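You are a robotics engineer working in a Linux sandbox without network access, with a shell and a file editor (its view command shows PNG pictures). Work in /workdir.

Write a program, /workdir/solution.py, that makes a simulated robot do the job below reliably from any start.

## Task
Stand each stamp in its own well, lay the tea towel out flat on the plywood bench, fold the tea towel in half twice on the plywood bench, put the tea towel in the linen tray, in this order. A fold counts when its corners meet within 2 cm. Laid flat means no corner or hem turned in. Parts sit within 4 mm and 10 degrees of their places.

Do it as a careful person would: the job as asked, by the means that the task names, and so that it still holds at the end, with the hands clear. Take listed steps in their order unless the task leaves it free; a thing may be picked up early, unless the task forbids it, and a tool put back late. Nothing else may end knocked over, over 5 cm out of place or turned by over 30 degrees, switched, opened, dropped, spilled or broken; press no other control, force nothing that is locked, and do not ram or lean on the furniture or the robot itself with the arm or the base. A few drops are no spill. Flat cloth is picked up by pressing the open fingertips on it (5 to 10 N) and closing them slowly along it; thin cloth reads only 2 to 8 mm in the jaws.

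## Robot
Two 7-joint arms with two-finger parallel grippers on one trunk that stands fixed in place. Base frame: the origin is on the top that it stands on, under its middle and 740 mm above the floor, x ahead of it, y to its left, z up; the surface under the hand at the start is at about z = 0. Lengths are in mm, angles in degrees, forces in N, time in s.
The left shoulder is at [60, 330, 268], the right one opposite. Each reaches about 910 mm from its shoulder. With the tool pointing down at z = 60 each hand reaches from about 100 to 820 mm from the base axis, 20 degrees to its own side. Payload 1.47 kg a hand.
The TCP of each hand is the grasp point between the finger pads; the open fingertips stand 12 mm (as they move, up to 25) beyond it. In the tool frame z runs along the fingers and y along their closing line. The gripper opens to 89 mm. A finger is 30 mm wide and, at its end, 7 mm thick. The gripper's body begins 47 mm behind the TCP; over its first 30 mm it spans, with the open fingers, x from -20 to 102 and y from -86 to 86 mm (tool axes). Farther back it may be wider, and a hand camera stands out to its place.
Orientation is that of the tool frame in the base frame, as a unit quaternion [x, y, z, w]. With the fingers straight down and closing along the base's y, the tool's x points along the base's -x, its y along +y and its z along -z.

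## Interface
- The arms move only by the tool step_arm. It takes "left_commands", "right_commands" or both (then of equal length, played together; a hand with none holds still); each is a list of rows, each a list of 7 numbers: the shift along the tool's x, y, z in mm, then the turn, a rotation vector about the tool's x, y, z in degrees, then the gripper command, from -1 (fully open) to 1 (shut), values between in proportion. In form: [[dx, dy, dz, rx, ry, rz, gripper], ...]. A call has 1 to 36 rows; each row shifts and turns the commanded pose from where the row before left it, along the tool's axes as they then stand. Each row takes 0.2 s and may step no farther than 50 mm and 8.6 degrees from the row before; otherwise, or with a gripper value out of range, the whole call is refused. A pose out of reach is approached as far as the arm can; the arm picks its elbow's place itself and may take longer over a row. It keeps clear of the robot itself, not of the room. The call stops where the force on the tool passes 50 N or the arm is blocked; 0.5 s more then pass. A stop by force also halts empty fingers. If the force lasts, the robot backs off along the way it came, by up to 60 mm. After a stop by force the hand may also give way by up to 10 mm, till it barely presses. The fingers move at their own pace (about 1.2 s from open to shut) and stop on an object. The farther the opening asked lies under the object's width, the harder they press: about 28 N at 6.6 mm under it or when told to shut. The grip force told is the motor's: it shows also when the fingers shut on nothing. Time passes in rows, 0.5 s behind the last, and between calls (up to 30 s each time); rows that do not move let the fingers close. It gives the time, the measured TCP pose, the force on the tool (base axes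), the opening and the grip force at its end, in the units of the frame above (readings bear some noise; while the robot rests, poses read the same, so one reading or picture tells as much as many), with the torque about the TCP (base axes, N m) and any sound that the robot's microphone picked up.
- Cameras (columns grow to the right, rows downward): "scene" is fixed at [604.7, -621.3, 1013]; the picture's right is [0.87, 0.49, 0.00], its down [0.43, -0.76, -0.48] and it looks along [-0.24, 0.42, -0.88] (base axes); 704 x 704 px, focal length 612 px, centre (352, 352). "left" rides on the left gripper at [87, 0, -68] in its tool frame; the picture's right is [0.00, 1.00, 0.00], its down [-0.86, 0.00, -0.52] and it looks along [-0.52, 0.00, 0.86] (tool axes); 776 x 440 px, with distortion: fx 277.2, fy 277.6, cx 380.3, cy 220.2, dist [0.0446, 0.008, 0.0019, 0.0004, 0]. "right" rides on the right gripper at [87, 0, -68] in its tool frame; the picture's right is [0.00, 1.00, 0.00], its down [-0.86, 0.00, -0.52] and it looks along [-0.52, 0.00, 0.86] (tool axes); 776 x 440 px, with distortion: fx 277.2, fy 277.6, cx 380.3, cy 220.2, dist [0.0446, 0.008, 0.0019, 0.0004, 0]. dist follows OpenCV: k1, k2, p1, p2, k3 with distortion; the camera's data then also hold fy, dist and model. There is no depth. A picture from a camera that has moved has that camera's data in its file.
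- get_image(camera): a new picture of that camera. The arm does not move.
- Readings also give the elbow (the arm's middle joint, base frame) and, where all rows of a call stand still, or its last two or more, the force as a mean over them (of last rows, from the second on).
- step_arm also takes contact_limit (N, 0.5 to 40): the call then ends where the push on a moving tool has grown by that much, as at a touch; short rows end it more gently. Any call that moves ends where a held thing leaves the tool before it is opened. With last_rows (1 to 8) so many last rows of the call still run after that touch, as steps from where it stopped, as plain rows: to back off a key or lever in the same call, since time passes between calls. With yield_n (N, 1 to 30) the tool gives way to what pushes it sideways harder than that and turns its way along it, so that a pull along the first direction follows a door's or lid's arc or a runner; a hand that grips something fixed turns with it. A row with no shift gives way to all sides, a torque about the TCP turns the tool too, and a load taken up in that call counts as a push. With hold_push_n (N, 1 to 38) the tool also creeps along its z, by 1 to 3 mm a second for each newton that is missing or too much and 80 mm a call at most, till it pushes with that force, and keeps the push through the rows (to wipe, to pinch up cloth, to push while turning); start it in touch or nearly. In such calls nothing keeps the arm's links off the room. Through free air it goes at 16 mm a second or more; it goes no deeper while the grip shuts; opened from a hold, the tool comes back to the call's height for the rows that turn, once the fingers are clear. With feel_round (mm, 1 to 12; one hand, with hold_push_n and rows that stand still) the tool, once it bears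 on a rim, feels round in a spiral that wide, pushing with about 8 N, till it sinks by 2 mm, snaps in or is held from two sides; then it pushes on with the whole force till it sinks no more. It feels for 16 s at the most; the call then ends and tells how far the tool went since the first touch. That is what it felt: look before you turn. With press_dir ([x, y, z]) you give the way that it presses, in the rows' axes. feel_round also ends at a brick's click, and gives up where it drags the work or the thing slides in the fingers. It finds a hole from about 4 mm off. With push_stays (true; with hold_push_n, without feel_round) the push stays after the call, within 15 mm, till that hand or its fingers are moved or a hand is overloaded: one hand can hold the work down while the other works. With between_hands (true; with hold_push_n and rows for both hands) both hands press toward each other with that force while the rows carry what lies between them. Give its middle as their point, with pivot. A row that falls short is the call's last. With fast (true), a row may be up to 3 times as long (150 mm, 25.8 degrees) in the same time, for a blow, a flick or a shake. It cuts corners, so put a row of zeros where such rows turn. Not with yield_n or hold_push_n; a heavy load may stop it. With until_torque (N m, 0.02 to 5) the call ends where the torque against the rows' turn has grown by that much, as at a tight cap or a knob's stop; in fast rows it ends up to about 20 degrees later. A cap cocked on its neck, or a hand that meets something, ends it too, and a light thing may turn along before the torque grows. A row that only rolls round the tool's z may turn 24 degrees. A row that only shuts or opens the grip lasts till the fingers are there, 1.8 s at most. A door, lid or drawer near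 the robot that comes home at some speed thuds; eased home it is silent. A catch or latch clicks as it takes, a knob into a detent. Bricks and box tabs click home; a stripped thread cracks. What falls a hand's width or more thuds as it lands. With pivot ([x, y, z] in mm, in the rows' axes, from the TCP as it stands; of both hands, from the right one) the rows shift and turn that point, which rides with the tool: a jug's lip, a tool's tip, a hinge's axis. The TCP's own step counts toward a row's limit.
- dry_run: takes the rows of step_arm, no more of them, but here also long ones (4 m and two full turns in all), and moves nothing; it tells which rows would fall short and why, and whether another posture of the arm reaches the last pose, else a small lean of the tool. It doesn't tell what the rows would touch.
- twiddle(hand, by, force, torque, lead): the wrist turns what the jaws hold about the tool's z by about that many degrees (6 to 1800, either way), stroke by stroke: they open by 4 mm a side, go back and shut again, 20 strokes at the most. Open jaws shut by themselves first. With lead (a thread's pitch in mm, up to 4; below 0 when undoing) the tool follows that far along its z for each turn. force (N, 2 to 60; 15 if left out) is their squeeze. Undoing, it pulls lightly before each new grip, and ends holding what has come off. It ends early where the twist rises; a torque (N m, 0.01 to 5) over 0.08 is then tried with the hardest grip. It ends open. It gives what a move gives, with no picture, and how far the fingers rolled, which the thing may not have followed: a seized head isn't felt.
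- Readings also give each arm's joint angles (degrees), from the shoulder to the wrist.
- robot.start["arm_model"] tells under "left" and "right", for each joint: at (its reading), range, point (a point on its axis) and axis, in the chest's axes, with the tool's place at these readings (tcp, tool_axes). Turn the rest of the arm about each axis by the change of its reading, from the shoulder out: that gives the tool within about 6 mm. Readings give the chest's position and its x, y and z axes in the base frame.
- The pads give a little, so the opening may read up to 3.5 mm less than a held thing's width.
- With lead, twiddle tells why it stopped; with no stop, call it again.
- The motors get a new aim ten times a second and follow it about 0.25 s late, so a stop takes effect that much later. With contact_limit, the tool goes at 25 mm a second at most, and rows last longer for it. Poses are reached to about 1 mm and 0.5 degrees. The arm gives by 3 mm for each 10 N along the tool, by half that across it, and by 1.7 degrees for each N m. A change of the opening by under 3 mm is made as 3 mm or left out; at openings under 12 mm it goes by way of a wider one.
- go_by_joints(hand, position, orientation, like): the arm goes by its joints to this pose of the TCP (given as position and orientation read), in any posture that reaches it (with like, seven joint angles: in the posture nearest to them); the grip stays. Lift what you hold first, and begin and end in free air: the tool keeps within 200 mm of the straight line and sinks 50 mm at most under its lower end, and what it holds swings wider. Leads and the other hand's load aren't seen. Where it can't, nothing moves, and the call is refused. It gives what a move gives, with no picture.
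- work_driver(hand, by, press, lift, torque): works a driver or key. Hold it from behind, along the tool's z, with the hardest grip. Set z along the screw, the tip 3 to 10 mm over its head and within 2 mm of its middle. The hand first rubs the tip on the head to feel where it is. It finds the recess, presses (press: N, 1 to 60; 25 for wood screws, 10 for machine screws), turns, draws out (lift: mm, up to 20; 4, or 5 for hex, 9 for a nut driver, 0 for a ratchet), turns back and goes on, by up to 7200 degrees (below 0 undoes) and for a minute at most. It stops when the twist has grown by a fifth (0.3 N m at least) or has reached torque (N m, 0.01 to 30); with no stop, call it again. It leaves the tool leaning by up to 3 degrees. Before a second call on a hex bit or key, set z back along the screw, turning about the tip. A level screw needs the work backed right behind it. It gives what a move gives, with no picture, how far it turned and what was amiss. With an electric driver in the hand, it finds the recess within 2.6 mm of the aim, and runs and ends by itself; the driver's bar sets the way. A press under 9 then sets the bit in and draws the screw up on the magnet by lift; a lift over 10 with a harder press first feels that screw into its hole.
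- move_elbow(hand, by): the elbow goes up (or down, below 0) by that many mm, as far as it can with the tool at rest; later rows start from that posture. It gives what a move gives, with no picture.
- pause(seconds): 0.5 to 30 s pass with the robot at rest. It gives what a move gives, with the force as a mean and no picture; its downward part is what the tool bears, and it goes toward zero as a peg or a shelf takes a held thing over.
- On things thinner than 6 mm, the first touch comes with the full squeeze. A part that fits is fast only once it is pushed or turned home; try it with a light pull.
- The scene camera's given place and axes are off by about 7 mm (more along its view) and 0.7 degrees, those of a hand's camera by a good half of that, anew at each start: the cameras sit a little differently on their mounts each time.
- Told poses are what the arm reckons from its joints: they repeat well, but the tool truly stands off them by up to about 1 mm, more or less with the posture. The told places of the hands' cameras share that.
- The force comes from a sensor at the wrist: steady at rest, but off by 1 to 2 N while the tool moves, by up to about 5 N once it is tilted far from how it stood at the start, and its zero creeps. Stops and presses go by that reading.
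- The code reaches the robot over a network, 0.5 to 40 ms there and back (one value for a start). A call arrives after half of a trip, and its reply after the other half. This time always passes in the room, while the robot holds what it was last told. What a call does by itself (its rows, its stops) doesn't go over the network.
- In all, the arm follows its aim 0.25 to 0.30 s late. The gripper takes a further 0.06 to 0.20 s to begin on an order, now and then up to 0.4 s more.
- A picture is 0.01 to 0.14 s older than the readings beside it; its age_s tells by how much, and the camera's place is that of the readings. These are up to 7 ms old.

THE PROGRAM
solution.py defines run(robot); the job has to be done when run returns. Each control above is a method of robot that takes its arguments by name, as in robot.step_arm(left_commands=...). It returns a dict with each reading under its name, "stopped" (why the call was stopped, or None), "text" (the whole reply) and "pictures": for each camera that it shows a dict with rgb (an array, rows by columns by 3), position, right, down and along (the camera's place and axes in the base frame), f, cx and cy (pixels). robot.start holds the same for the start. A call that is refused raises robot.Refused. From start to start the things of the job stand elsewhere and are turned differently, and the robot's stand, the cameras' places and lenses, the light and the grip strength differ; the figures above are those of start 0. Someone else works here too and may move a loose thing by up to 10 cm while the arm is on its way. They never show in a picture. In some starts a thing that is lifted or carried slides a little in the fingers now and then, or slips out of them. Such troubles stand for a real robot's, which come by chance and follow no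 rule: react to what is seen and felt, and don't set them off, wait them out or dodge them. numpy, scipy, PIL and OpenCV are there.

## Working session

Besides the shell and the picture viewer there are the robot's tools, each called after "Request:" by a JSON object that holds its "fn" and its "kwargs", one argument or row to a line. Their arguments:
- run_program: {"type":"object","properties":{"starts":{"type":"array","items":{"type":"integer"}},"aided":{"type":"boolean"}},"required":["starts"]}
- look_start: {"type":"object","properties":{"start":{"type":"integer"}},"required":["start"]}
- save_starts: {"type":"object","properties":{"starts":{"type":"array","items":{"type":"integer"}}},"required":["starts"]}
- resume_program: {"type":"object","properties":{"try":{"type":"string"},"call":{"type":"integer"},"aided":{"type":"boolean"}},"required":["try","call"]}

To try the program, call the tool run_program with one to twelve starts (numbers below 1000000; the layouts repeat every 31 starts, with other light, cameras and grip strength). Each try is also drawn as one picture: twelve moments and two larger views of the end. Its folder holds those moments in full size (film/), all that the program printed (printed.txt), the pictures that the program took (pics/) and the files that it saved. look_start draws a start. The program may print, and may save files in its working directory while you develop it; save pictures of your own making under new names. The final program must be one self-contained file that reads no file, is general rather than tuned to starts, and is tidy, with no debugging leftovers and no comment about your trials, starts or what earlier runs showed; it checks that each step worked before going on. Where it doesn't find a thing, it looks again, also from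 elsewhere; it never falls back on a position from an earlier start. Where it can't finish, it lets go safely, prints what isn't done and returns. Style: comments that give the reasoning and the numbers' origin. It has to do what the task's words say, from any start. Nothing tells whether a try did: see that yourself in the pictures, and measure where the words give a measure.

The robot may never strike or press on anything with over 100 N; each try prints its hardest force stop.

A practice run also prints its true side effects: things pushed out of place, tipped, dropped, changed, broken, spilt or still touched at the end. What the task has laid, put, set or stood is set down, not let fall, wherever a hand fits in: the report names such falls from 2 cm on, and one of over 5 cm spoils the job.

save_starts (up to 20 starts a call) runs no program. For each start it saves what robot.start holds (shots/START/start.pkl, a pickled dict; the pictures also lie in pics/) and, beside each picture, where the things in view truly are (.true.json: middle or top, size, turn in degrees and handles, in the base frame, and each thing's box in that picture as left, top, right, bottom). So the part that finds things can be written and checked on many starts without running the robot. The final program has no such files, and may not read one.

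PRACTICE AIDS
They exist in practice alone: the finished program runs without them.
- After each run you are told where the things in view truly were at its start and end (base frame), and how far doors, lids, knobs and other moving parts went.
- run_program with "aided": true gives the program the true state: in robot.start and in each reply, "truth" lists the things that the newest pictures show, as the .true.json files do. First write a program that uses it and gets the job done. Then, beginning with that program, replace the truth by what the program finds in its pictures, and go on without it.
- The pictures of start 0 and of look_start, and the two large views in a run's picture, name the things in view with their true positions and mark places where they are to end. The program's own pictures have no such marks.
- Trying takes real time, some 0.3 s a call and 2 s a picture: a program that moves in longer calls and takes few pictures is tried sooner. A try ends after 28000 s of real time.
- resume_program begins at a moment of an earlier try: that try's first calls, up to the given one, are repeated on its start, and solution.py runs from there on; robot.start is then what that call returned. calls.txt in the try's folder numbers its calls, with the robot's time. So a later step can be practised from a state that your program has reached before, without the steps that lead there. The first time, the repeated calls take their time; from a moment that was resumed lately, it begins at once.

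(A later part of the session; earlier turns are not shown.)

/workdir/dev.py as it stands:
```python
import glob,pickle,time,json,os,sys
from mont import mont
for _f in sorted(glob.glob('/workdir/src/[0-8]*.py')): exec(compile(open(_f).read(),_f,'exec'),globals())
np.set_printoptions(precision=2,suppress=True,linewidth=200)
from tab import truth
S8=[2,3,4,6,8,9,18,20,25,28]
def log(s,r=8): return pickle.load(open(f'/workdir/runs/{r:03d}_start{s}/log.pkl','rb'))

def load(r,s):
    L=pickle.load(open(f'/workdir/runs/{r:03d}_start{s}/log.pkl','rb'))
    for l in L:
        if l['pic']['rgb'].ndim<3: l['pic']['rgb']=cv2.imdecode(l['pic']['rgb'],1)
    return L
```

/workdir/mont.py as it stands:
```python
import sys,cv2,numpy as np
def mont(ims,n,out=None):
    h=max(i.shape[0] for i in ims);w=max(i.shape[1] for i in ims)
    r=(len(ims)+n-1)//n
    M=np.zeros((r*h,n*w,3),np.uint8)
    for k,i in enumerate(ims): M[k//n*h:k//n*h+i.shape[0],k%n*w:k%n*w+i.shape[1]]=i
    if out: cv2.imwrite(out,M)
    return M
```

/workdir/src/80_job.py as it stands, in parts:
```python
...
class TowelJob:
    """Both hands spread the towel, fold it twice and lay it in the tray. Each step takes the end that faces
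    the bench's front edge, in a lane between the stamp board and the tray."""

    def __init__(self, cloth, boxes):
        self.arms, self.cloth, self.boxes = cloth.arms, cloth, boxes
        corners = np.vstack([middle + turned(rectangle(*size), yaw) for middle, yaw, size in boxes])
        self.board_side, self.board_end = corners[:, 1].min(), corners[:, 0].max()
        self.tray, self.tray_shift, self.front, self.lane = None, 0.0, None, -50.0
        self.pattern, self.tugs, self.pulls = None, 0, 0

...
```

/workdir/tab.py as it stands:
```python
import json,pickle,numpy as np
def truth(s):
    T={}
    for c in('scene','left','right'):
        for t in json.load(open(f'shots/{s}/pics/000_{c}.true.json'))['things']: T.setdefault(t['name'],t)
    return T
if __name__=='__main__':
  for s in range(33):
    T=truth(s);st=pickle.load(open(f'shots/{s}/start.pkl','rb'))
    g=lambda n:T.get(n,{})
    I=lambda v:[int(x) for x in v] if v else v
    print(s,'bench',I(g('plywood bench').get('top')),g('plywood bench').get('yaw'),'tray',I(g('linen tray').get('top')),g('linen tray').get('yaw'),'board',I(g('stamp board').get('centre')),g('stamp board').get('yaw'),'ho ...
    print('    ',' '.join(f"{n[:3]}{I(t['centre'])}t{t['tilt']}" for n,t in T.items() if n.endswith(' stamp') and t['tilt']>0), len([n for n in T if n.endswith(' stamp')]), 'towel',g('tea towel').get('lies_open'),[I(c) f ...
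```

```bash
cd /workdir && for s in 6 12 18 3 7 10 22 27 4 11; do echo "== $s"; grep -E "EXP (jaws|hold|out|met|laid|apex|F2 |F1 )|TROUBLE" runs/031_start$s/notes.txt | awk '/EXP F1 /{f=1} f' | head -24 | cut -c1-170; done; cat vt.py k5.py
```

```text
== 6
EXP F1 left [0,0,4] right [12,1,5]
EXP out 11 13 [[6,-2],[-4,-1]] true [[-8,-12],[3,193]]
EXP jaws l 2.0 [[18,0,-4],[-25,-31,41]]
EXP jaws r 4.0 []
EXP hold [2.0, 4.0]
EXP hold [2.0, 4.0]
EXP apex 6 [[-236,-29],[-258,-247]] true [[1,-9],[176,62]]
EXP hold [2.0, 4.0]
EXP hold [2.0, 4.0]
EXP laid [201, 4, 50, 196, 52, 193]
EXP F2 D [2,2,-3] A [63,-10,7] B [-99,-167,3] MAX 225
TROUBLE 2 the tea towel doesn't lie folded 952.0
EXP hold [2.0]
EXP hold [3.6]
EXP hold [3.2]
EXP hold [6.8]
EXP hold [2.8]
EXP hold [7.6]
EXP hold [2.0]
EXP hold [4.4]
EXP hold [11.6]
EXP hold [3.6]
TROUBLE 0 the tea towel couldn't be laid flat 1237.2
== 12
EXP F1 left [-3,2,2] right [10,-1,0]
EXP out 11 13 [[7,-3],[-4,-4]] true [[-10,-8],[3,200]]
EXP jaws l 10.5 [[-10,-3,-20],[-36,-27,33]]
EXP jaws r 3.5 []
EXP hold [10.5, 3.5]
EXP hold [1.9, 3.5]
EXP apex 6 [[-252,-47],[-248,-267]] true [[3,-4],[-2,213]]
EXP hold [1.9, 3.5]
EXP hold [1.9, 3.5]
EXP laid [194, 5, 24, 198, 28, 194]
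EXP F2 D [1,4,-2] A [35,-8,5] B [-116,-159,-2] MAX 213
TROUBLE 2 the tea towel doesn't lie folded 692.7
EXP hold [4.1]
EXP hold [2.7]
EXP hold [2.7]
EXP hold [2.4]
EXP hold [7.3]
EXP hold [4.1]
EXP hold [2.4]
EXP hold [4.3]
EXP hold [2.4]
EXP hold [10.5]
TROUBLE 0 the tea towel couldn't be laid flat 980.1
== 18
EXP F1 left [-1,1,2] right [7,-2,1]
EXP out 11 12 [[2,0],[-3,0]] true [[-7,-12],[-1,198]]
EXP jaws l 0.0 [[-9,-30,28],[-30,-25,42]]
EXP jaws r 4.4 []
EXP hold [0.0, 4.4]
TROUBLE 1 the fingers didn't get hold of the tea towel 667.2
EXP out 11 12 [[1,3],[0,2]] true [[-6,1],[-2,208]]
EXP jaws l 2.8 [[13,1,-23],[-15,0,-3]]
EXP jaws r 4.8 []
EXP hold [2.8, 4.8]
EXP hold [2.8, 3.7]
EXP apex 6 [[-260,45],[-261,-175]] true [[-1,-7],[1,213]]
EXP hold [2.8, 3.9]
EXP hold [2.8, 3.7]
EXP apex 5 [[-240,42],[-277,-175]] true [[-5,-5],[34,210]]
EXP hold [2.8, 3.9]
EXP hold [2.8, 3.9]
EXP apex 6 [[-219,32],[-291,-175]] true [[-3,-7],[69,200]]
EXP hold [2.8, 3.9]
EXP hold [2.8, 3.9]
EXP laid [20, 7, 33, 14, 32, 13]
EXP F2 D [5,3,-2] A [41,4,2] B [31,-11,16] MAX 41
EXP out 4 5 [[-1,2],[3,3]] true [[23,-21],[25,123]]
EXP jaws l 4.4 [[-16,-8,20],[37,6,-8],[6,-34,58],[17,-19,52]]
== 3
EXP F1 left [-17,-8,3] right [1,-5,3]
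EXP out 11 13 [[2,0],[-1,0]] true [[-11,1],[-8,220]]
EXP jaws l 2.9 [[0,0,-37],[2,0,-17]]
EXP jaws r 3.2 []
EXP hold [2.9, 3.2]
EXP hold [2.9, 3.2]
EXP apex 6 [[-270,-62],[-266,-281]] true [[2,-7],[11,196]]
EXP hold [2.9, 3.2]
EXP hold [2.9, 3.2]
EXP apex 5 [[-262,-63],[-273,-282]] true [[0,-6],[23,196]]
EXP hold [2.9, 3.2]
EXP hold [2.9, 3.5]
EXP laid [19, 23, 47, 32, 41, 34]
EXP F2 D [14,19,-2] A [26,27,6] B [-49,14,5] MAX 76
TROUBLE 2 the tea towel doesn't lie folded 767.6
EXP hold [3.5]
EXP hold [7.0]
EXP hold [9.6]
EXP hold [9.9]
EXP hold [6.4]
EXP hold [0.0]
TROUBLE 0 the fingers didn't get hold of the tea towel 916.7
EXP hold [2.9]
EXP hold [3.5]
== 7
EXP F1 left [-3,5,9] right [16,4,4]
EXP out 11 13 [[5,0],[-4,-1]] true [[-4,-15],[10,190]]
EXP jaws l 5.9 [[0,-2,-16],[-25,-29,42]]
EXP jaws r 3.3 []
EXP hold [5.9, 3.3]
EXP hold [2.0, 3.3]
EXP apex 6 [[-242,-89],[-255,-309]] true [[4,-7],[13,208]]
EXP hold [2.0, 2.9]
EXP hold [2.0, 3.3]
EXP laid [232, 8, 46, 208, 53, 208]
EXP F2 D [-6,3,-8] A [72,-8,-6] B [-111,-176,-7] MAX 248
TROUBLE 2 the tea towel doesn't lie folded 734.1
EXP hold [3.5]
EXP hold [1.5]
EXP hold [7.7]
EXP hold [0.0]
TROUBLE 0 the fingers didn't get hold of the tea towel 859.3
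EXP hold [0.0]
TROUBLE 0 the fingers didn't get hold of the tea towel 899.0
EXP hold [0.9]
TROUBLE 0 the fingers didn't get hold of the tea towel 935.2
EXP hold [2.0]
EXP hold [2.4]
TROUBLE 0 the tea towel couldn't be laid flat 1013.4
== 10
EXP F1 left [11,-5,-2] right [-9,-2,1]
EXP out 11 14 [[3,-2],[-3,-2]] true [[-6,-11],[0,201]]
EXP jaws l 0.0 [[-22,-37,29],[-11,-27,40]]
EXP jaws r 3.6 []
EXP hold [0.0, 3.6]
TROUBLE 1 the fingers didn't get hold of the tea towel 781.1
EXP out 11 15 [[1,2],[2,1]] true [[-6,-1],[-4,208]]
EXP jaws l 2.8 [[-20,-1,-21],[2,0,-3]]
EXP jaws r 3.2 []
EXP hold [2.8, 3.2]
EXP hold [2.8, 2.8]
EXP apex 6 [[-270,-32],[-272,-249]] true [[2,-12],[-2,194]]
EXP hold [2.8, 2.8]
EXP hold [2.8, 2.8]
EXP apex 6 [[-285,-32],[-264,-248]] true [[4,-12],[-20,193]]
EXP hold [2.8, 2.0]
EXP hold [2.8, 2.4]
EXP laid [25, 12, 48, 34, 43, 32]
EXP F2 D [3,-12,0] A [-1,-11,11] B [-11,8,19] MAX 30
TROUBLE 2 the linen tray wasn't found 973.8
TROUBLE 2 the linen tray wasn't found 996.8
TROUBLE 2 the linen tray wasn't found 1018.6
EXP out 4 4 [[-1,-1],[-2,-2]] true [[2,-9],[11,144]]
EXP jaws l 4.4 [[22,3,-28],[-1,3,-24],[12,1,-25],[-1,1,-30]]
== 22
EXP F1 left [-6,5,1] right [7,1,0]
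EXP out 11 12 [[1,-1],[-3,-1]] true [[-7,-13],[0,197]]
EXP jaws l 2.0 [[11,1,-4],[-30,-24,26]]
EXP jaws r 4.8 []
EXP hold [2.0, 4.8]
EXP hold [2.0, 4.3]
EXP apex 6 [[-270,56],[-270,-162]] true [[2,-3],[-1,209]]
EXP hold [2.0, 4.3]
EXP hold [2.0, 4.8]
EXP laid [7, 228, 241, 34, 40, 238]
EXP F2 D [-4,6,-1] A [31,-13,0] B [-149,-188,-1] MAX 251
TROUBLE 2 the tea towel doesn't lie folded 875.7
EXP hold [2.8]
EXP hold [4.1]
EXP hold [7.1]
EXP hold [4.1]
EXP hold [4.8]
EXP hold [2.8]
EXP hold [4.3]
EXP hold [2.8]
EXP hold [3.6]
EXP hold [2.8]
TROUBLE 0 the tea towel couldn't be laid flat 1152.6
== 27
EXP F1 left [8,-1,0] right [-7,-1,1]
EXP out 11 12 [[0,2],[-1,1]] true [[-2,3],[-3,216]]
EXP jaws l 2.8 [[6,0,-28],[9,1,-23]]
EXP jaws r 2.8 []
EXP hold [2.8, 2.8]
EXP hold [2.4, 2.8]
EXP apex 6 [[-276,126],[-289,-91]] true [[1,1],[12,209]]
EXP hold [2.4, 2.8]
EXP hold [2.4, 2.8]
EXP apex 4 [[-285,128],[-283,-91]] true [[1,0],[0,210]]
EXP hold [2.4, 2.8]
EXP hold [2.4, 2.8]
EXP apex 6 [[-291,127],[-272,-90]] true [[1,1],[-17,209]]
EXP hold [2.4, 2.8]
EXP hold [2.4, 2.8]
EXP apex 6 [[-298,127],[-262,-88]] true [[1,0],[-33,207]]
EXP hold [2.4, 2.8]
EXP hold [2.4, 2.8]
EXP laid [8, 5, 52, 53, 55, 49]
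EXP F2 D [-2,-8,-1] A [1,-8,8] B [-4,-1,20] MAX 22
TROUBLE 2 the tea towel doesn't lie folded 761.4
EXP hold [4.4]
EXP hold [2.8]
EXP hold [6.4]
== 4
EXP F1 left [8,-6,10] right [-6,-3,1]
EXP out 11 15 [[1,-3],[-5,-3]] true [[-4,-16],[3,199]]
EXP jaws l 0.0 [[-28,-30,28],[-15,-23,39]]
EXP jaws r 4.0 []
EXP hold [0.0, 4.0]
TROUBLE 1 the fingers didn't get hold of the tea towel 980.1
EXP out 10 13 [[0,1],[0,2]] true [[-6,-5],[-4,203]]
EXP jaws l 3.6 [[-19,0,-21],[-8,0,-7]]
EXP jaws r 2.6 []
EXP hold [3.6, 2.6]
EXP hold [3.3, 2.0]
EXP apex 6 [[-273,18],[-269,-198]] true [[4,-11],[-6,196]]
EXP hold [3.3, 2.0]
EXP hold [3.3, 2.0]
EXP apex 6 [[-288,18],[-261,-197]] true [[6,-11],[-28,194]]
EXP hold [3.3, 2.0]
EXP hold [3.3, 2.0]
EXP apex 6 [[-300,16],[-247,-193]] true [[7,-10],[-50,189]]
EXP hold [3.3, 2.0]
EXP hold [3.3, 2.0]
EXP apex 6 [[-314,13],[-232,-187]] true [[8,-9],[-76,181]]
EXP hold [3.3, 2.0]
EXP hold [3.3, 2.0]
EXP laid [18, 12, 43, 23, 34, 29]
== 11
EXP F1 left [-4,2,2] right [4,12,25]
EXP out 10 13 [[10,-6],[-9,-4]] true [[-4,-26],[11,188]]
EXP jaws l 0.0 [[21,2,7],[-22,-23,44]]
EXP jaws r 4.3 []
EXP hold [0.0, 4.3]
TROUBLE 1 the fingers didn't get hold of the tea towel 729.9
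EXP out 11 13 [[-1,3],[1,4]] true [[9,5],[7,211]]
EXP jaws l 3.1 [[6,2,-25],[-4,2,-9]]
EXP jaws r 9.6 []
EXP hold [3.1, 9.6]
EXP hold [3.1, 9.6]
EXP apex 6 [[-262,10],[-260,-209]] true [[3,-6],[1,208]]
EXP hold [3.1, 9.3]
EXP hold [3.1, 9.3]
EXP laid [17, 6, 37, 32, 40, 28]
EXP F2 D [-2,4,-1] A [13,19,10] B [6,-1,18] MAX 25
EXP out 4 7 [[-9,12],[4,12]] true [[5,3],[-24,125]]
EXP jaws l 4.3 [[16,2,-31],[0,4,-32],[-3,1,-13],[-7,1,-14]]
EXP jaws r 6.5 []
EXP hold [4.3, 6.5]
EXP hold [4.0, 4.3]
EXP hold [4.0, 4.7]
EXP hold [4.0, 4.3]
EXP laid [12, 5, 27, 19, 24, 20]
# vt.py RUN starts tag [half] [ncols]: zoomed top views round the towel with true corners
from dev import *
r=int(sys.argv[1]);ims=[];tag=sys.argv[3];H=int(sys.argv[4]) if len(sys.argv)>4 else 190;n=int(sys.argv[5]) if len(sys.argv)>5 else 4
for s in sys.argv[2].split(','):
    for l in load(r,int(s)):
        if l.get('tag')==tag and l['cam']!='scene' and 'top' in l:
            t=l['truth']['tea towel'];m=np.array(t['centre'][:2]);G=Grid(m-H,m+H,2*H/(1800//n))
            v=View(l['pic'],l.get('mount',np.zeros(6)));im=np.ascontiguousarray(np.uint8(G.draw(v,v.rgb,4.))[::-1,::-1,::-1])
            for c in t['own_corners']:
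                p=(np.array(c[:2])-G.low)/G.step;cv2.circle(im,(int(im.shape[1]-1-p[1]),int(im.shape[0]-1-p[0])),2,(0,0,255),-1)
            cv2.putText(im,s,(3,14),0,.5,(255,0,0));ims.append(im)
mont(ims,n,'v/a.jpg')
from dev import *
ims=[]
for a in sys.argv[1:]:
    r,s,tag,k,cam=a.split(':');L=[l for l in load(int(r),int(s)) if l.get('tag')==tag and l['cam'][0]==cam];l=L[int(k)];im=l['pic']['rgb'][...,::-1]
    if cam=='s':
        t=l['truth'].get('tea towel');v=View(l['pic'],np.zeros(6));p=np.int32(v.project(np.array(t['centre'],float)[None])[0]) if t else [352,352];x,y=np.clip(p[0],170,534),np.clip(p[1],125,579);im=im[y-125:y+125,x-170:x+170]
    else: im=im[:,90:686]
    im=cv2.resize(np.ascontiguousarray(im),(600,443),interpolation=cv2.INTER_CUBIC);cv2.putText(im,a,(3,14),0,.5,(255,0,0));ims.append(im)
mont(ims,3,'v/a.jpg')
```

```bash
cd /workdir && python3 - <<'E'
from dev import *
for s in (6,18,27):
    print(s,[(i,l.get('tag'),l['cam'][0]) for i,l in enumerate(load(31,s)) if l.get('tag')][:60])
E
python3 k5.py 31:6:out:-1:l 31:6:held:-1:s 31:6:apex:-1:l 31:18:out:2:l 31:18:held:2:s 31:22:out:-1:l 31:22:held:-1:s 31:27:out:-1:l 31:27:held:-1:s
```

```text
6 [(44, 'tray', 'r'), (45, 'tray', 'r'), (46, 'S', 'l'), (47, 'hover', 'l'), (48, 'S', 'l'), (49, 'hover', 'l'), (50, 'out', 'l'), (51, 'held', 's'), (52, 'hang', 's'), (53, 'low', 's'), (54, 'S', 'l'), (55, 'hover', 'l'), (56, 'S', 'l'), (57, 'hover', 'l'), (58, 'S', 'l'), (59, 'hover', 'l'), (60, 'out', 'l'), (61, 'held', 's'), (62, 'hang', 's'), (63, 'low', 's'), (64, 'S', 'l'), (65, 'hover', 'l'), (66, 'S', 'l'), (67, 'hover', 'l'), (68, 'S', 'l'), (69, 'hover', 'l'), (70, 'S', 'l'), (71, 'hover', 'l'), (72, 'out', 'l'), (73, 'held', 's'), (74, 'hang', 's'), (75, 'apex', 'l'), (76, 'check', 'l'), (77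, 'laid', 's'), (78, 'folded', 's'), (79, 'F1', 'l'), (80, 'hover', 'r'), (81, 'F1', 'l'), (82, 'hover', 'r'), (83, 'out', 'l'), (84, 'held', 's'), (85, 'apex', 'l'), (86, 'check', 'l'), (87, 'laid', 's'), (88, 'folded', 's'), (89, 'F2', 'l'), (90, 'F2', 'l'), (91, 'trouble', 's'), (92, 'tray', 'r'), (93, 'S', 'l'), (94, 'S', 'l'), (95, 'S', 'l'), (96, 'S', 'l'), (97, 'S', 'l'), (98, 'S', 'l'), (99, 'S', 'l'), (100, 'S', 'l'), (101, 'S', 'l'), (102, 'S', 'l'), (103, 'S', 'l')]
18 [(43, 'tray', 'r'), (44, 'S', 'l'), (45, 'hover', 'l'), (46, 'S', 'l'), (47, 'hover', 'l'), (48, 'out', 'l'), (49, 'held', 's'), (50, 'hang', 's'), (51, 'low', 's'), (52, 'S', 'l'), (53, 'hover', 'l'), (54, 'S', 'l'), (55, 'hover', 'l'), (56, 'S', 'l'), (57, 'hover', 'l'), (58, 'out', 'l'), (59, 'held', 's'), (60, 'hang', 's'), (61, 'apex', 'l'), (62, 'check', 'l'), (63, 'laid', 's'), (64, 'folded', 's'), (65, 'F1', 'l'), (66, 'hover', 'r'), (67, 'F1', 'l'), (68, 'hover', 'r'), (69, 'out', 'l'), (70, 'held', 's'), (71, 'trouble', 's'), (72, 'F1', 'l'), (73, 'hover', 'r'), (74, 'F1', 'l'), (75, 'hover', 'r'), (76, 'out', 'l'), (77, 'held', 's'), (78, 'apex', 'l'), (79, 'check', 'l'), (80, 'apex', 'l'), (81, 'check', 'l'), (82, 'apex', 'l'), (83, 'check', 'l'), (84, 'laid', 's'), (85, 'folded', 's'), (86, 'F2', 'l'), (87, 'F2', 'l'), (88, 'hover', 'r'), (89, 'F2', 'l'), (90, 'hover', 'r'), (91, 'F2', 'l'), (92, 'tray', 'r'), (93, 'hover', 'r'), (94, 'out', 'l'), (95, 'held', 's'), (96, 'trouble', 's'), (97, 'F2', 'l'), (98, 'trouble', 's'), (99, 'tray', 'r'), (100, 'S', 'l'), (101, 'S', 'l'), (102, 'S', 'l')]
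27 [(42, 'tray', 'r'), (43, 'S', 'l'), (44, 'S', 'l'), (45, 'hover', 'l'), (46, 'S', 'l'), (47, 'hover', 'l'), (48, 'out', 'l'), (49, 'held', 's'), (50, 'hang', 's'), (51, 'low', 's'), (52, 'S', 'l'), (53, 'hover', 'l'), (54, 'S', 'l'), (55, 'hover', 'l'), (56, 'S', 'l'), (57, 'hover', 'l'), (58, 'out', 'l'), (59, 'held', 's'), (60, 'hang', 's'), (61, 'apex', 'l'), (62, 'check', 'l'), (63, 'apex', 'l'), (64, 'check', 'l'), (65, 'laid', 's'), (66, 'folded', 's'), (67, 'F1', 'l'), (68, 'F1', 'l'), (69, 'hover', 'r'), (70, 'F1', 'l'), (71, 'hover', 'r'), (72, 'out', 'l'), (73, 'held', 's'), (74, 'apex', 'l'), (75, 'check', 'l'), (76, 'apex', 'l'), (77, 'check', 'l'), (78, 'apex', 'l'), (79, 'check', 'l'), (80, 'apex', 'l'), (81, 'check', 'l'), (82, 'laid', 's'), (83, 'folded', 's'), (84, 'F2', 'l'), (85, 'trouble', 's'), (86, 'tray', 'r'), (87, 'S', 'l'), (88, 'S', 'l'), (89, 'S', 'l'), (90, 'S', 'l'), (91, 'S', 'l'), (92, 'S', 'l'), (93, 'S', 'l'), (94, 'S', 'l'), (95, 'S', 'l'), (96, 'S', 'l'), (97, 'S', 'l'), (98, 'S', 'l'), (99, 'trouble', 's')]
```

View /workdir/v/a.jpg

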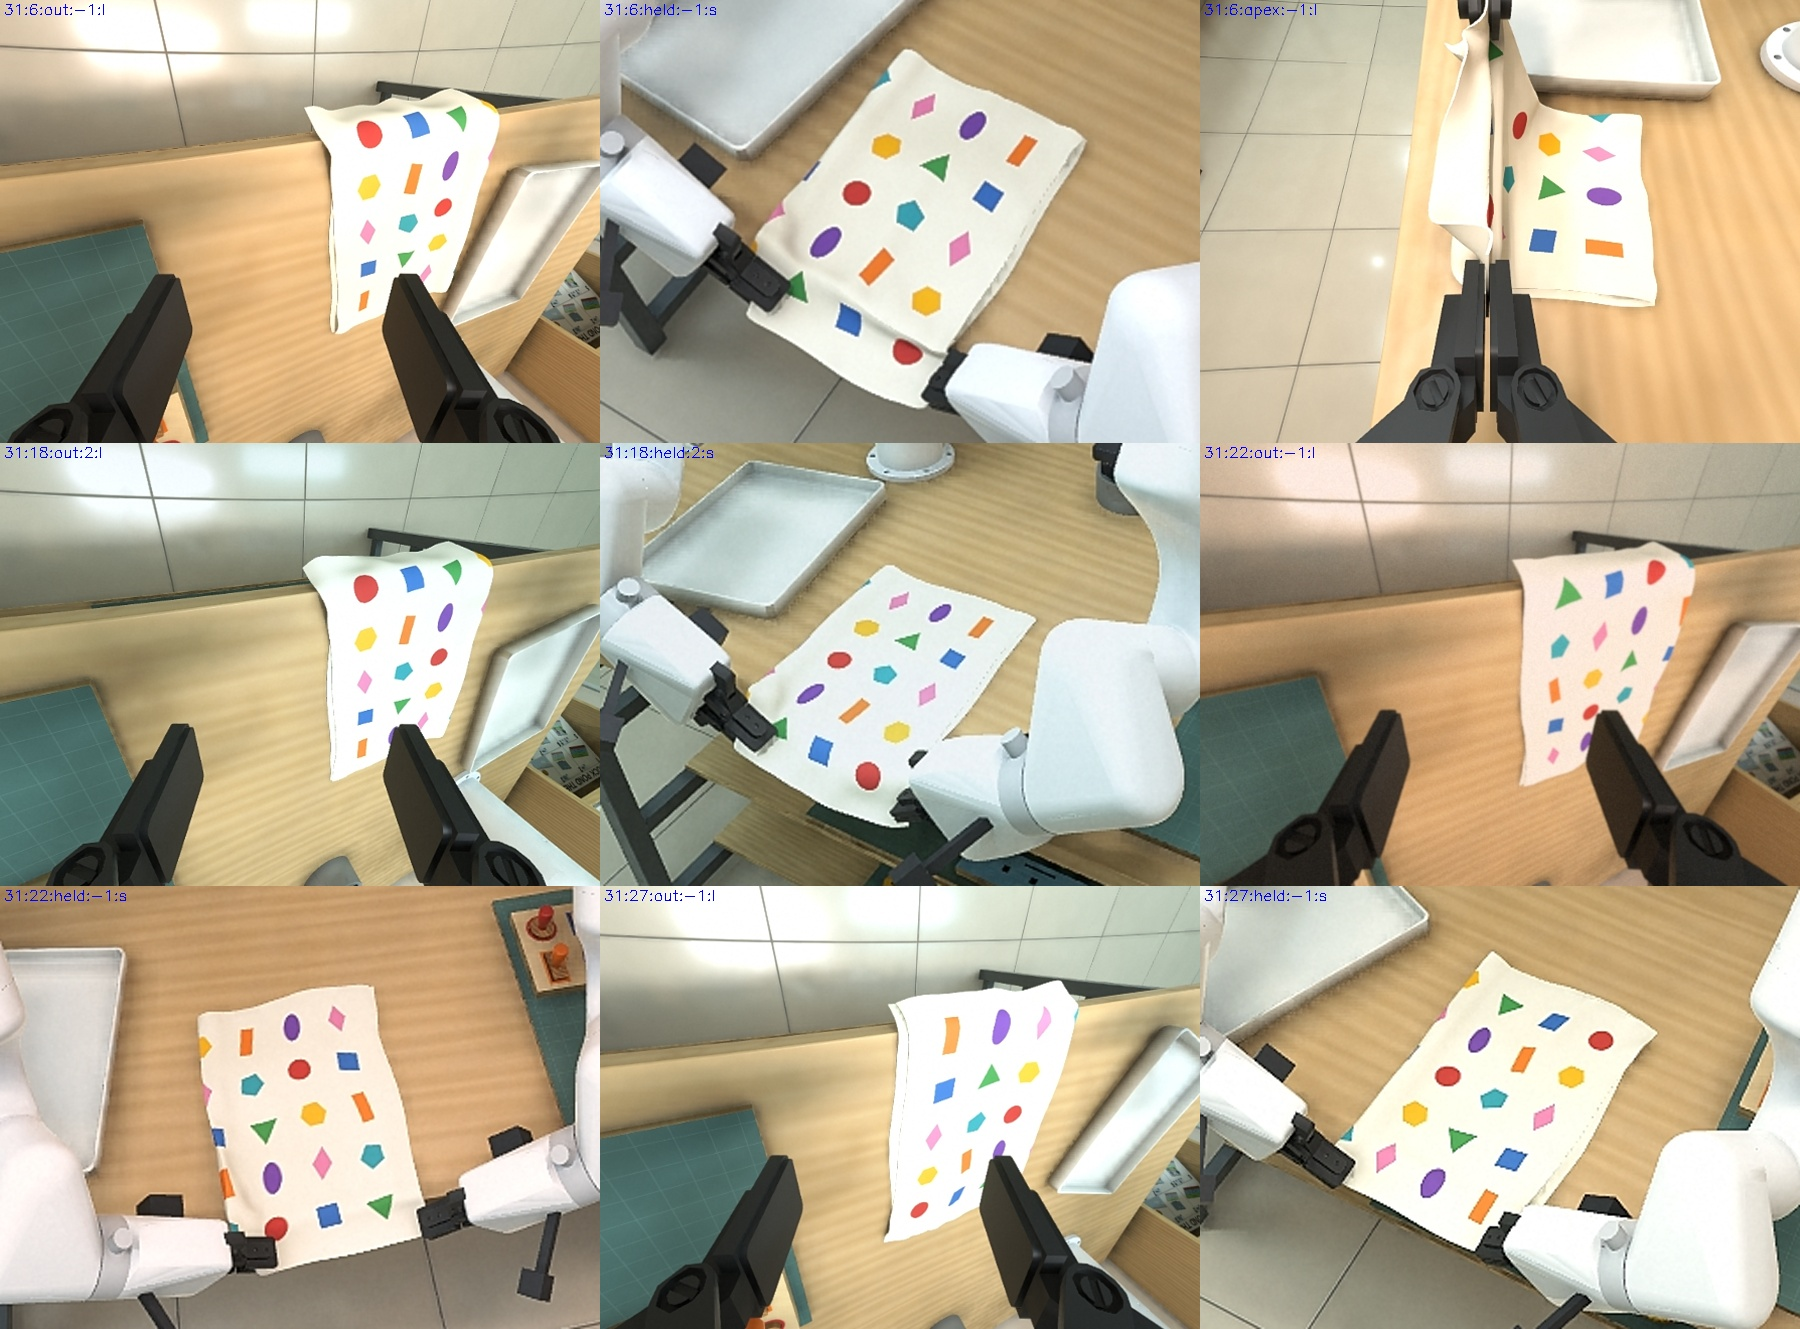

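```bash
cd /workdir && cat > e6.py <<'E'
from dev import *
import re
r=int(sys.argv[1])
for s in map(int,sys.argv[2].split(',')):
    L=load(r,s); b=[t for l in L for n,t in l['truth'].items() if n=='stamp board']
    F=(b[0].get('centre') or b[0]['top'])[0]+199 if b else 0
    stage=0
    for i,l in enumerate(L):
        tag=l.get('tag'); t=l['truth'].get('tea towel')
        if tag=='F1': stage=1
        if tag=='F2': stage=2
        if tag=='S': stage=0
        if t and stage==int(sys.argv[3]) and tag in sys.argv[4].split(','):
            c=np.array(t['own_corners'])-[F,0,0]
            print(s,i,tag,str(np.int32(c).tolist()).replace(' ',''))
E
python3 e6.py 31 6,12,18,3,7,10,22,27,4,11 1 F1,out,held
```

```text
6 79 F1 [[-19,-205,6],[-31,-206,1],[-19,101,1],[-19,101,5]]
6 81 F1 [[-44,32,5],[-43,20,1],[-347,52,1],[-348,51,4]]
6 83 out [[23,-11,-23],[5,-24,-32],[-264,-49,1],[-264,-51,4]]
6 84 held [[45,-23,2],[1,-42,-49],[-248,-37,1],[-245,-38,5]]
12 61 F1 [[-19,-220,1],[-29,-218,1],[-4,88,1],[-7,90,3]]
12 63 F1 [[-40,30,1],[-41,18,1],[-344,53,1],[-346,50,3]]
12 65 out [[15,-8,-27],[12,-19,-30],[-264,-54,1],[-265,-57,3]]
12 66 held [[16,-9,9],[-10,-39,-41],[-259,-52,1],[-259,-56,3]]
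18 65 F1 [[-23,-201,2],[-30,-199,1],[-4,108,1],[-5,109,3]]
18 67 F1 [[-43,59,1],[-44,50,1],[-350,78,1],[-351,76,3]]
18 69 out [[16,56,-24],[14,47,-26],[-271,16,1],[-272,15,3]]
18 70 held [[18,36,-41],[-3,21,-45],[-260,18,1],[-260,16,3]]
18 72 F1 [[22,40,-38],[9,29,-44],[-260,18,1],[-259,16,3]]
18 74 F1 [[-59,77,9],[-55,64,1],[-365,61,1],[-364,60,3]]
18 76 out [[19,72,-22],[13,59,-28],[-272,38,1],[-272,36,3]]
18 77 held [[39,61,14],[11,45,2],[-269,39,1],[-268,37,3]]
3 65 F1 [[-30,-260,4],[-31,-255,1],[-14,49,1],[-31,41,4]]
3 67 F1 [[-35,-17,1],[-39,-23,1],[-339,16,1],[-333,-2,4]]
3 69 out [[14,-38,-22],[12,-45,-22],[-272,-69,1],[-263,-85,4]]
3 70 held [[25,-44,21],[27,-60,10],[-271,-69,1],[-259,-85,4]]
7 68 F1 [[-17,-263,5],[-33,-266,1],[-6,40,1],[-9,45,10]]
7 70 F1 [[-43,-17,2],[-39,-33,1],[-345,0,1],[-350,-3,10]]
7 72 out [[22,-60,-27],[12,-75,-38],[-260,-98,1],[-264,-103,10]]
7 73 held [[27,-58,7],[2,-90,-48],[-255,-97,1],[-259,-103,10]]
10 77 F1 [[-3,-282,1],[-12,-284,2],[-14,21,1],[-25,26,3]]
10 79 F1 [[-51,-7,1],[-49,-16,2],[-351,3,1],[-357,-8,3]]
10 81 out [[7,-60,-29],[13,-67,-27],[-264,-93,1],[-269,-104,3]]
10 82 held [[4,-78,-47],[15,-93,-45],[-253,-95,1],[-258,-106,3]]
10 84 F1 [[8,-72,-44],[16,-82,-43],[-253,-95,1],[-258,-106,3]]
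10 86 F1 [[-59,-31,1],[-57,-41,2],[-363,-50,1],[-368,-61,3]]
10 88 out [[5,-45,-28],[15,-56,-27],[-269,-47,1],[-275,-57,3]]
10 89 held [[6,-54,12],[28,-69,2],[-264,-45,1],[-270,-55,3]]
22 84 F1 [[-3,117,1],[-9,122,2],[-17,-190,1],[-24,-191,1]]
22 86 F1 [[-346,86,1],[-351,80,2],[-41,63,1],[-40,57,1]]
22 88 out [[-273,48,1],[-277,41,2],[22,63,-18],[17,55,-26]]
22 89 held [[-267,53,1],[-269,47,2],[38,52,3],[-3,41,-35]]
27 67 F1 [[-25,175,1],[-33,176,1],[-14,-131,1],[-21,-132,2]]
27 68 F1 [[-25,175,1],[-33,176,1],[-14,-131,1],[-21,-132,2]]
27 70 F1 [[-354,153,1],[-356,146,1],[-50,138,1],[-49,132,2]]
27 72 out [[-275,126,1],[-277,118,1],[19,108,-23],[20,101,-21]]
27 73 held [[-275,126,1],[-277,119,1],[30,100,17],[33,95,15]]
4 90 F1 [[-5,-224,1],[-11,-227,2],[-17,78,11],[-25,84,1]]
4 92 F1 [[-48,39,1],[-46,32,2],[-350,50,10],[-357,43,1]]
4 94 out [[4,-15,-30],[13,-19,-28],[-264,-50,10],[-270,-58,1]]
4 95 held [[-2,-32,-41],[11,-45,-41],[-257,-50,10],[-263,-59,1]]
4 97 F1 [[3,-26,-35],[10,-35,-40],[-257,-50,10],[-263,-59,1]]
4 99 F1 [[-61,18,1],[-58,10,2],[-363,-4,10],[-370,-13,1]]
4 101 out [[2,1,-27],[9,-10,-28],[-268,4,10],[-276,-4,1]]
4 102 held [[6,-5,13],[17,-17,5],[-263,7,10],[-271,-1,1]]
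11 72 F1 [[-17,-196,26],[-21,-208,1],[-18,98,1],[-22,100,3]]
11 74 F1 [[-54,29,25],[-43,22,1],[-345,60,1],[-348,56,3]]
11 76 out [[37,-28,9],[16,-30,-29],[-263,-49,1],[-265,-54,3]]
11 77 held [[44,-36,-2],[1,-52,-44],[-259,-48,1],[-261,-52,3]]
11 79 F1 [[36,-33,-26],[11,-43,-42],[-259,-48,1],[-261,-52,3]]
11 81 F1 [[-59,14,12],[-52,0,1],[-361,2,1],[-362,-3,3]]
11 83 out [[26,12,-30],[10,0,-39],[-263,3,1],[-264,-2,3]]
11 84 held [[28,-3,18],[18,-16,9],[-262,3,1],[-264,-1,3]]
```

```bash
cd /workdir && python3 e6.py 29 0,1,12,2,20,27,3,7 1 F1,out,held; python3 e6.py 28 0,1,18,22,26,30,31,32,36,49,5,57 1 out,held; grep -n "OVERHANG\|BITE" src_029/*.py | head -4
```

```text
0 36 F1 [[-16,-190,20],[-46,-195,1],[7,111,1],[9,107,3]]
0 37 F1 [[-16,-190,20],[-46,-195,1],[7,111,1],[9,107,3]]
0 39 F1 [[-53,46,21],[-46,14,1],[-348,55,1],[-345,56,2]]
0 41 out [[18,-4,-55],[1,-40,-62],[-236,-13,1],[-234,-12,2]]
0 42 held [[2,-13,-13],[5,-35,-63],[-236,-13,1],[-234,-11,3]]
0 44 F1 [[18,-4,-56],[3,-36,-65],[-236,-13,1],[-234,-11,3]]
0 46 F1 [[-55,19,10],[-46,-17,1],[-354,5,1],[-352,6,3]]
0 48 out [[21,19,-14],[11,-16,-31],[-270,-25,1],[-268,-23,2]]
0 49 held [[39,2,11],[8,-45,-45],[-263,-23,1],[-261,-21,3]]
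1 37 F1 [[-38,124,1],[-43,128,1],[22,-173,0],[7,-181,1]]
1 38 F1 [[-38,124,1],[-43,128,1],[22,-173,0],[7,-181,1]]
1 40 F1 [[-350,91,1],[-354,85,1],[-47,81,1],[-44,67,3]]
1 42 out [[-270,77,1],[-275,69,1],[19,59,-26],[22,47,-25]]
1 43 held [[-269,81,1],[-275,69,1],[30,51,16],[36,44,12]]
12 45 F1 [[-14,-270,5],[-37,-271,1],[6,35,1],[-8,39,3]]
12 47 F1 [[-44,-21,4],[-43,-47,1],[-346,-4,1],[-351,-17,2]]
12 49 out [[24,-44,-20],[13,-71,-30],[-268,-50,1],[-272,-64,2]]
12 50 held [[34,-51,21],[14,-80,-38],[-266,-51,1],[-269,-63,2]]
2 30 F1 [[-6,63,1],[-27,62,1],[4,-245,4],[-3,-243,5]]
2 31 F1 [[-6,63,1],[-27,62,1],[4,-245,4],[-3,-243,5]]
2 33 F1 [[-351,51,1],[-355,27,1],[-49,21,4],[-52,15,5]]
2 35 out [[-271,31,1],[-276,7,1],[26,-6,-18],[23,-11,-14]]
2 36 held [[-271,30,1],[-276,7,1],[30,-9,17],[28,-13,16]]
20 32 F1 [[-19,38,5],[-32,35,1],[-7,-272,3],[-31,-269,3]]
20 34 F1 [[-358,5,5],[-356,-8,1],[-50,-9,3],[-56,-29,3]]
20 36 out [[-277,-17,5],[-276,-31,1],[24,-40,-19],[20,-55,-16]]
20 37 held [[-277,-17,5],[-275,-31,1],[30,-46,15],[30,-53,12]]
27 40 F1 [[-32,91,6],[-54,91,1],[33,-201,-12],[20,-206,-3]]
27 41 F1 [[-32,91,6],[-54,91,1],[33,-201,-12],[20,-206,-3]]
27 43 F1 [[-354,76,1],[-363,46,1],[-58,54,3],[-58,40,3]]
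27 45 out [[-268,61,1],[-277,33,1],[27,23,-14],[26,9,-13]]
27 46 held [[-268,61,1],[-277,33,1],[30,18,17],[30,8,11]]
3 29 F1 [[-1,-299,5],[-22,-297,1],[1,11,1],[-2,5,4]]
3 31 F1 [[-43,-53,1],[-44,-81,1],[-349,-44,1],[-344,-48,3]]
3 33 out [[14,-81,-28],[14,-107,-27],[-273,-89,1],[-267,-91,3]]
3 34 held [[17,-97,12],[21,-114,-30],[-272,-90,1],[-266,-93,3]]
7 30 F1 [[-12,-304,1],[-33,-307,1],[0,-2,1],[-13,1,12]]
7 31 F1 [[-12,-304,1],[-33,-307,1],[0,-2,1],[-13,1,12]]
7 33 F1 [[-45,-60,1],[-41,-85,1],[-344,-44,1],[-347,-59,10]]
7 35 out [[22,-84,-22],[11,-108,-31],[-266,-87,1],[-269,-100,10]]
7 36 held [[28,-82,26],[23,-127,-4],[-261,-95,1],[-263,-107,9]]
0 38 out [[19,53,-8],[21,53,-6],[-284,57,1],[-284,29,7]]
0 40 held [[21,48,14],[24,47,14],[-284,57,1],[-284,29,7]]
1 31 out [[-282,125,1],[-287,95,1],[21,93,-8],[23,97,-8]]
1 33 held [[-277,127,1],[-282,97,1],[22,92,13],[27,93,15]]
18 31 out [[-288,-168,2],[-288,-159,1],[18,-153,-9],[20,-151,-3]]
18 33 held [[-283,-166,2],[-282,-157,1],[19,-148,17],[20,-146,17]]
22 31 out [[25,-139,-7],[21,-128,-14],[-282,-137,1],[-283,-135,2]]
22 33 held [[17,-146,25],[27,-123,9],[-282,-136,1],[-283,-135,2]]
26 31 out [[22,-171,-8],[19,-162,-14],[-284,-168,1],[-284,-166,3]]
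26 33 held [[25,-171,20],[26,-159,11],[-284,-168,1],[-283,-166,3]]
30 45 out [[-290,-2,1],[-293,-19,1],[14,7,-5],[21,6,-7]]
30 47 held [[-290,-2,1],[-293,-19,1],[13,3,17],[22,1,17]]
31 38 out [[16,48,-11],[20,52,-5],[-283,56,1],[-286,22,6]]
31 40 held [[21,43,16],[24,46,19],[-280,53,1],[-282,19,6]]
32 38 out [[-287,110,1],[-283,103,3],[23,90,-2],[22,84,-11]]
32 40 held [[-286,110,1],[-283,103,3],[20,91,18],[24,79,9]]
36 35 out [[19,-169,-10],[19,-139,-15],[-282,-140,1],[-284,-146,2]]
36 37 held [[21,-165,28],[28,-136,8],[-282,-140,1],[-284,-146,2]]
49 38 out [[-284,-163,1],[-281,-154,4],[17,-146,-13],[21,-134,-12]]
49 40 held [[-284,-163,1],[-281,-154,4],[22,-143,19],[26,-130,10]]
5 42 out [[-283,74,5],[-285,63,4],[23,54,-3],[21,42,-13]]
5 44 held [[-282,74,5],[-284,64,4],[23,49,17],[26,36,8]]
57 38 out [[16,-176,-11],[20,-180,-6],[-286,-183,1],[-287,-155,1]]
57 40 held [[21,-172,15],[22,-175,19],[-286,-182,1],[-287,-155,1]]
src_029/80_job.py:8:OVERHANG = {1: 31.0, 2: 33.0, 4: 38.0}  # by layers: with several, the shortest has to reach the jaws too
src_029/80_job.py:9:BITE = {1: 20.0, 2: 24.0, 4: 28.0}
src_029/80_job.py:117:        motion = sheet_through(corners, self.at(-OVERHANG[layers], width), 1)
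src_029/80_job.py:137:        self.cloth.take_corners(self.front + JAWS_OUT, ends[:, 1], BITE[layers])
```

```bash
cd /workdir && python3 e6.py 31 18,3,10,27,4,11,6 1 apex,check,laid,folded; python3 e6.py 31 18,3,10,27,4,11 2 F2,out,held,overtray,laid,T
```

```text
18 78 apex [[-88,47,167],[-88,45,135],[-262,39,1],[-259,38,3]]
18 79 check [[-239,21,82],[-229,21,52],[-245,38,1],[-243,36,3]]
18 80 apex [[-121,24,166],[-120,22,134],[-244,37,1],[-241,35,3]]
18 81 check [[-201,11,80],[-191,11,50],[-224,29,1],[-221,26,3]]
18 82 apex [[-84,-4,166],[-84,-7,134],[-224,29,1],[-220,25,3]]
18 83 check [[-182,-7,79],[-173,-7,50],[-201,14,1],[-197,9,3]]
18 84 laid [[-216,15,30],[-206,8,13],[-201,14,1],[-197,8,3]]
18 85 folded [[-235,26,5],[-230,9,19],[-201,14,1],[-197,9,3]]
3 71 apex [[-89,-47,163],[-89,-65,157],[-267,-69,1],[-254,-85,3]]
3 72 check [[-242,-66,80],[-244,-83,74],[-262,-69,1],[-250,-86,3]]
3 73 apex [[-129,-60,161],[-129,-77,157],[-261,-69,1],[-249,-86,3]]
3 74 check [[-210,-70,79],[-212,-86,73],[-253,-71,1],[-242,-88,3]]
3 75 laid [[-246,-66,39],[-255,-82,33],[-260,-76,1],[-248,-96,2]]
3 76 folded [[-272,-63,9],[-197,-80,8],[-260,-71,1],[-247,-91,3]]
10 90 apex [[-89,-52,143],[-89,-77,149],[-267,-44,1],[-273,-55,3]]
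10 91 check [[-239,-38,62],[-247,-62,63],[-279,-44,1],[-283,-55,3]]
10 92 apex [[-132,-36,142],[-132,-61,148],[-280,-44,1],[-283,-55,3]]
10 93 check [[-230,-30,61],[-238,-54,62],[-290,-44,1],[-292,-56,3]]
10 94 laid [[-257,-35,27],[-269,-57,25],[-291,-45,1],[-293,-57,3]]
10 95 folded [[-279,-34,20],[-287,-54,12],[-289,-43,1],[-291,-55,1]]
27 74 apex [[-276,127,1],[-278,118,1],[-89,92,166],[-90,88,162]]
27 75 check [[-285,128,1],[-285,119,1],[-258,111,82],[-259,109,78]]
27 76 apex [[-285,128,1],[-284,119,1],[-139,108,167],[-140,104,163]]
27 77 check [[-287,128,1],[-287,119,1],[-234,115,82],[-235,112,78]]
27 78 apex [[-291,128,1],[-290,119,1],[-116,119,166],[-117,115,163]]
27 79 check [[-298,127,1],[-296,119,1],[-229,120,82],[-230,117,77]]
27 80 apex [[-298,127,1],[-296,119,1],[-112,134,166],[-113,130,163]]
27 81 check [[-304,126,1],[-302,118,1],[-242,124,83],[-243,121,78]]
27 82 laid [[-318,122,1],[-314,115,1],[-284,118,45],[-284,115,40]]
27 83 folded [[-317,123,2],[-314,115,1],[-313,123,22],[-317,115,10]]
4 103 apex [[-88,0,143],[-88,-18,144],[-269,7,10],[-275,-2,1]]
4 104 check [[-242,14,62],[-246,-3,60],[-281,7,10],[-286,-2,1]]
4 105 apex [[-133,19,144],[-133,1,144],[-282,7,10],[-288,-3,1]]
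4 106 check [[-232,20,62],[-237,2,60],[-292,6,10],[-296,-4,1]]
4 107 apex [[-124,37,143],[-124,18,144],[-293,6,10],[-297,-4,1]]
4 108 check [[-232,28,63],[-236,10,60],[-303,5,10],[-306,-6,1]]
4 109 apex [[-127,57,143],[-127,39,144],[-305,4,10],[-308,-6,1]]
4 110 check [[-262,25,63],[-267,8,60],[-316,1,10],[-317,-10,1]]
4 111 laid [[-288,8,28],[-297,-7,22],[-316,-1,10],[-317,-10,1]]
4 112 folded [[-309,0,26],[-308,-17,19],[-317,-4,6],[-316,-14,1]]
11 85 apex [[-90,-8,161],[-90,-17,145],[-261,4,1],[-262,-1,3]]
11 86 check [[-241,-3,77],[-239,-12,62],[-266,4,1],[-268,0,3]]
11 87 laid [[-258,-4,40],[-254,-13,25],[-267,4,1],[-269,-1,4]]
11 88 folded [[-281,19,12],[-274,-1,20],[-266,4,1],[-268,0,2]]
6 85 apex [[-88,-35,163],[-80,-185,5],[-233,-38,1],[-231,-39,5]]
6 86 check [[-221,-70,73],[-116,-229,4],[-204,-49,1],[-202,-51,5]]
6 87 laid [[-241,-67,33],[-121,-227,7],[-204,-49,1],[-202,-51,5]]
6 88 folded [[-265,-55,11],[-119,-227,7],[-203,-49,1],[-201,-51,4]]
18 86 F2 [[-235,26,5],[-230,9,19],[-201,14,1],[-197,9,3]]
18 87 F2 [[-235,26,5],[-230,9,19],[-201,14,1],[-197,9,3]]
18 89 F2 [[-35,45,4],[-47,33,18],[-30,9,1],[-33,3,3]]
18 91 F2 [[-34,44,4],[-46,32,19],[-30,8,1],[-33,2,3]]
18 94 out [[16,33,-67],[40,28,-46],[7,3,-66],[24,-4,-61]]
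18 95 held [[10,5,-16],[64,20,11],[32,-11,-59],[43,-15,-44]]
18 97 F2 [[-281,20,8],[-269,24,53],[-244,-150,6],[-236,-5,30]]
3 77 F2 [[-272,-63,9],[-197,-80,8],[-260,-71,1],[-247,-91,3]]
3 79 F2 [[-51,-49,6],[-50,-150,8],[-51,-84,1],[-69,-101,3]]
10 96 F2 [[-279,-34,20],[-287,-54,12],[-289,-43,1],[-291,-55,1]]
10 98 F2 [[-47,-89,20],[-65,-82,12],[-55,-80,1],[-66,-78,1]]
10 106 F2 [[-47,-89,20],[-65,-82,12],[-55,-80,1],[-66,-78,1]]
10 111 F2 [[-47,-89,20],[-65,-82,12],[-55,-80,1],[-66,-78,1]]
10 116 F2 [[-47,-89,20],[-65,-82,12],[-55,-80,1],[-66,-78,1]]
10 121 out [[46,-92,-14],[30,-89,-9],[29,-88,-26],[24,-84,-17]]
10 122 held [[48,-90,20],[25,-93,18],[38,-91,17],[25,-87,19]]
10 123 overtray [[-344,-416,281],[-361,-412,268],[-350,-413,274],[-360,-407,270]]
10 124 laid [[-148,-336,45],[-168,-345,39],[-159,-339,40],[-171,-340,42]]
10 125 T [[-142,-326,18],[-160,-328,16],[-151,-323,5],[-157,-322,5]]
27 84 F2 [[-317,123,2],[-314,115,1],[-313,123,22],[-317,115,10]]
4 113 F2 [[-309,0,26],[-308,-17,19],[-317,-4,6],[-316,-14,1]]
4 115 F2 [[-51,-47,25],[-68,-39,19],[-53,-37,4],[-62,-33,1]]
4 119 out [[36,-55,-69],[26,-51,-56],[7,-54,-70],[-3,-52,-61]]
4 120 held [[47,-68,-28],[29,-69,-21],[4,-49,-46],[1,-52,-39]]
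4 121 overtray [[-274,-333,274],[-296,-336,246],[-310,-338,165],[-317,-343,164]]
4 122 laid [[-70,-331,29],[-83,-340,14],[-150,-355,5],[-153,-347,5]]
4 123 T [[-74,-326,25],[-81,-338,11],[-151,-355,5],[-156,-344,5]]
11 89 F2 [[-281,19,12],[-274,-1,20],[-266,4,1],[-268,0,2]]
11 91 F2 [[-39,-39,12],[-58,-41,19],[-54,-54,1],[-58,-52,2]]
11 94 out [[31,-19,2],[12,-22,16],[14,-40,-7],[12,-39,0]]
11 95 held [[38,-29,21],[22,-29,23],[19,-43,10],[15,-42,11]]
11 96 overtray [[-362,-386,280],[-372,-381,270],[-369,-394,257],[-373,-392,255]]
11 97 laid [[-158,-339,45],[-169,-344,43],[-165,-354,27],[-170,-355,26]]
11 98 T [[-143,-323,12],[-167,-326,12],[-156,-347,5],[-161,-347,8]]
```

```bash
cd /workdir && python3 vt.py 31 18,3,10,27,4,11 F2 170 5
```

```text
(no output)
```

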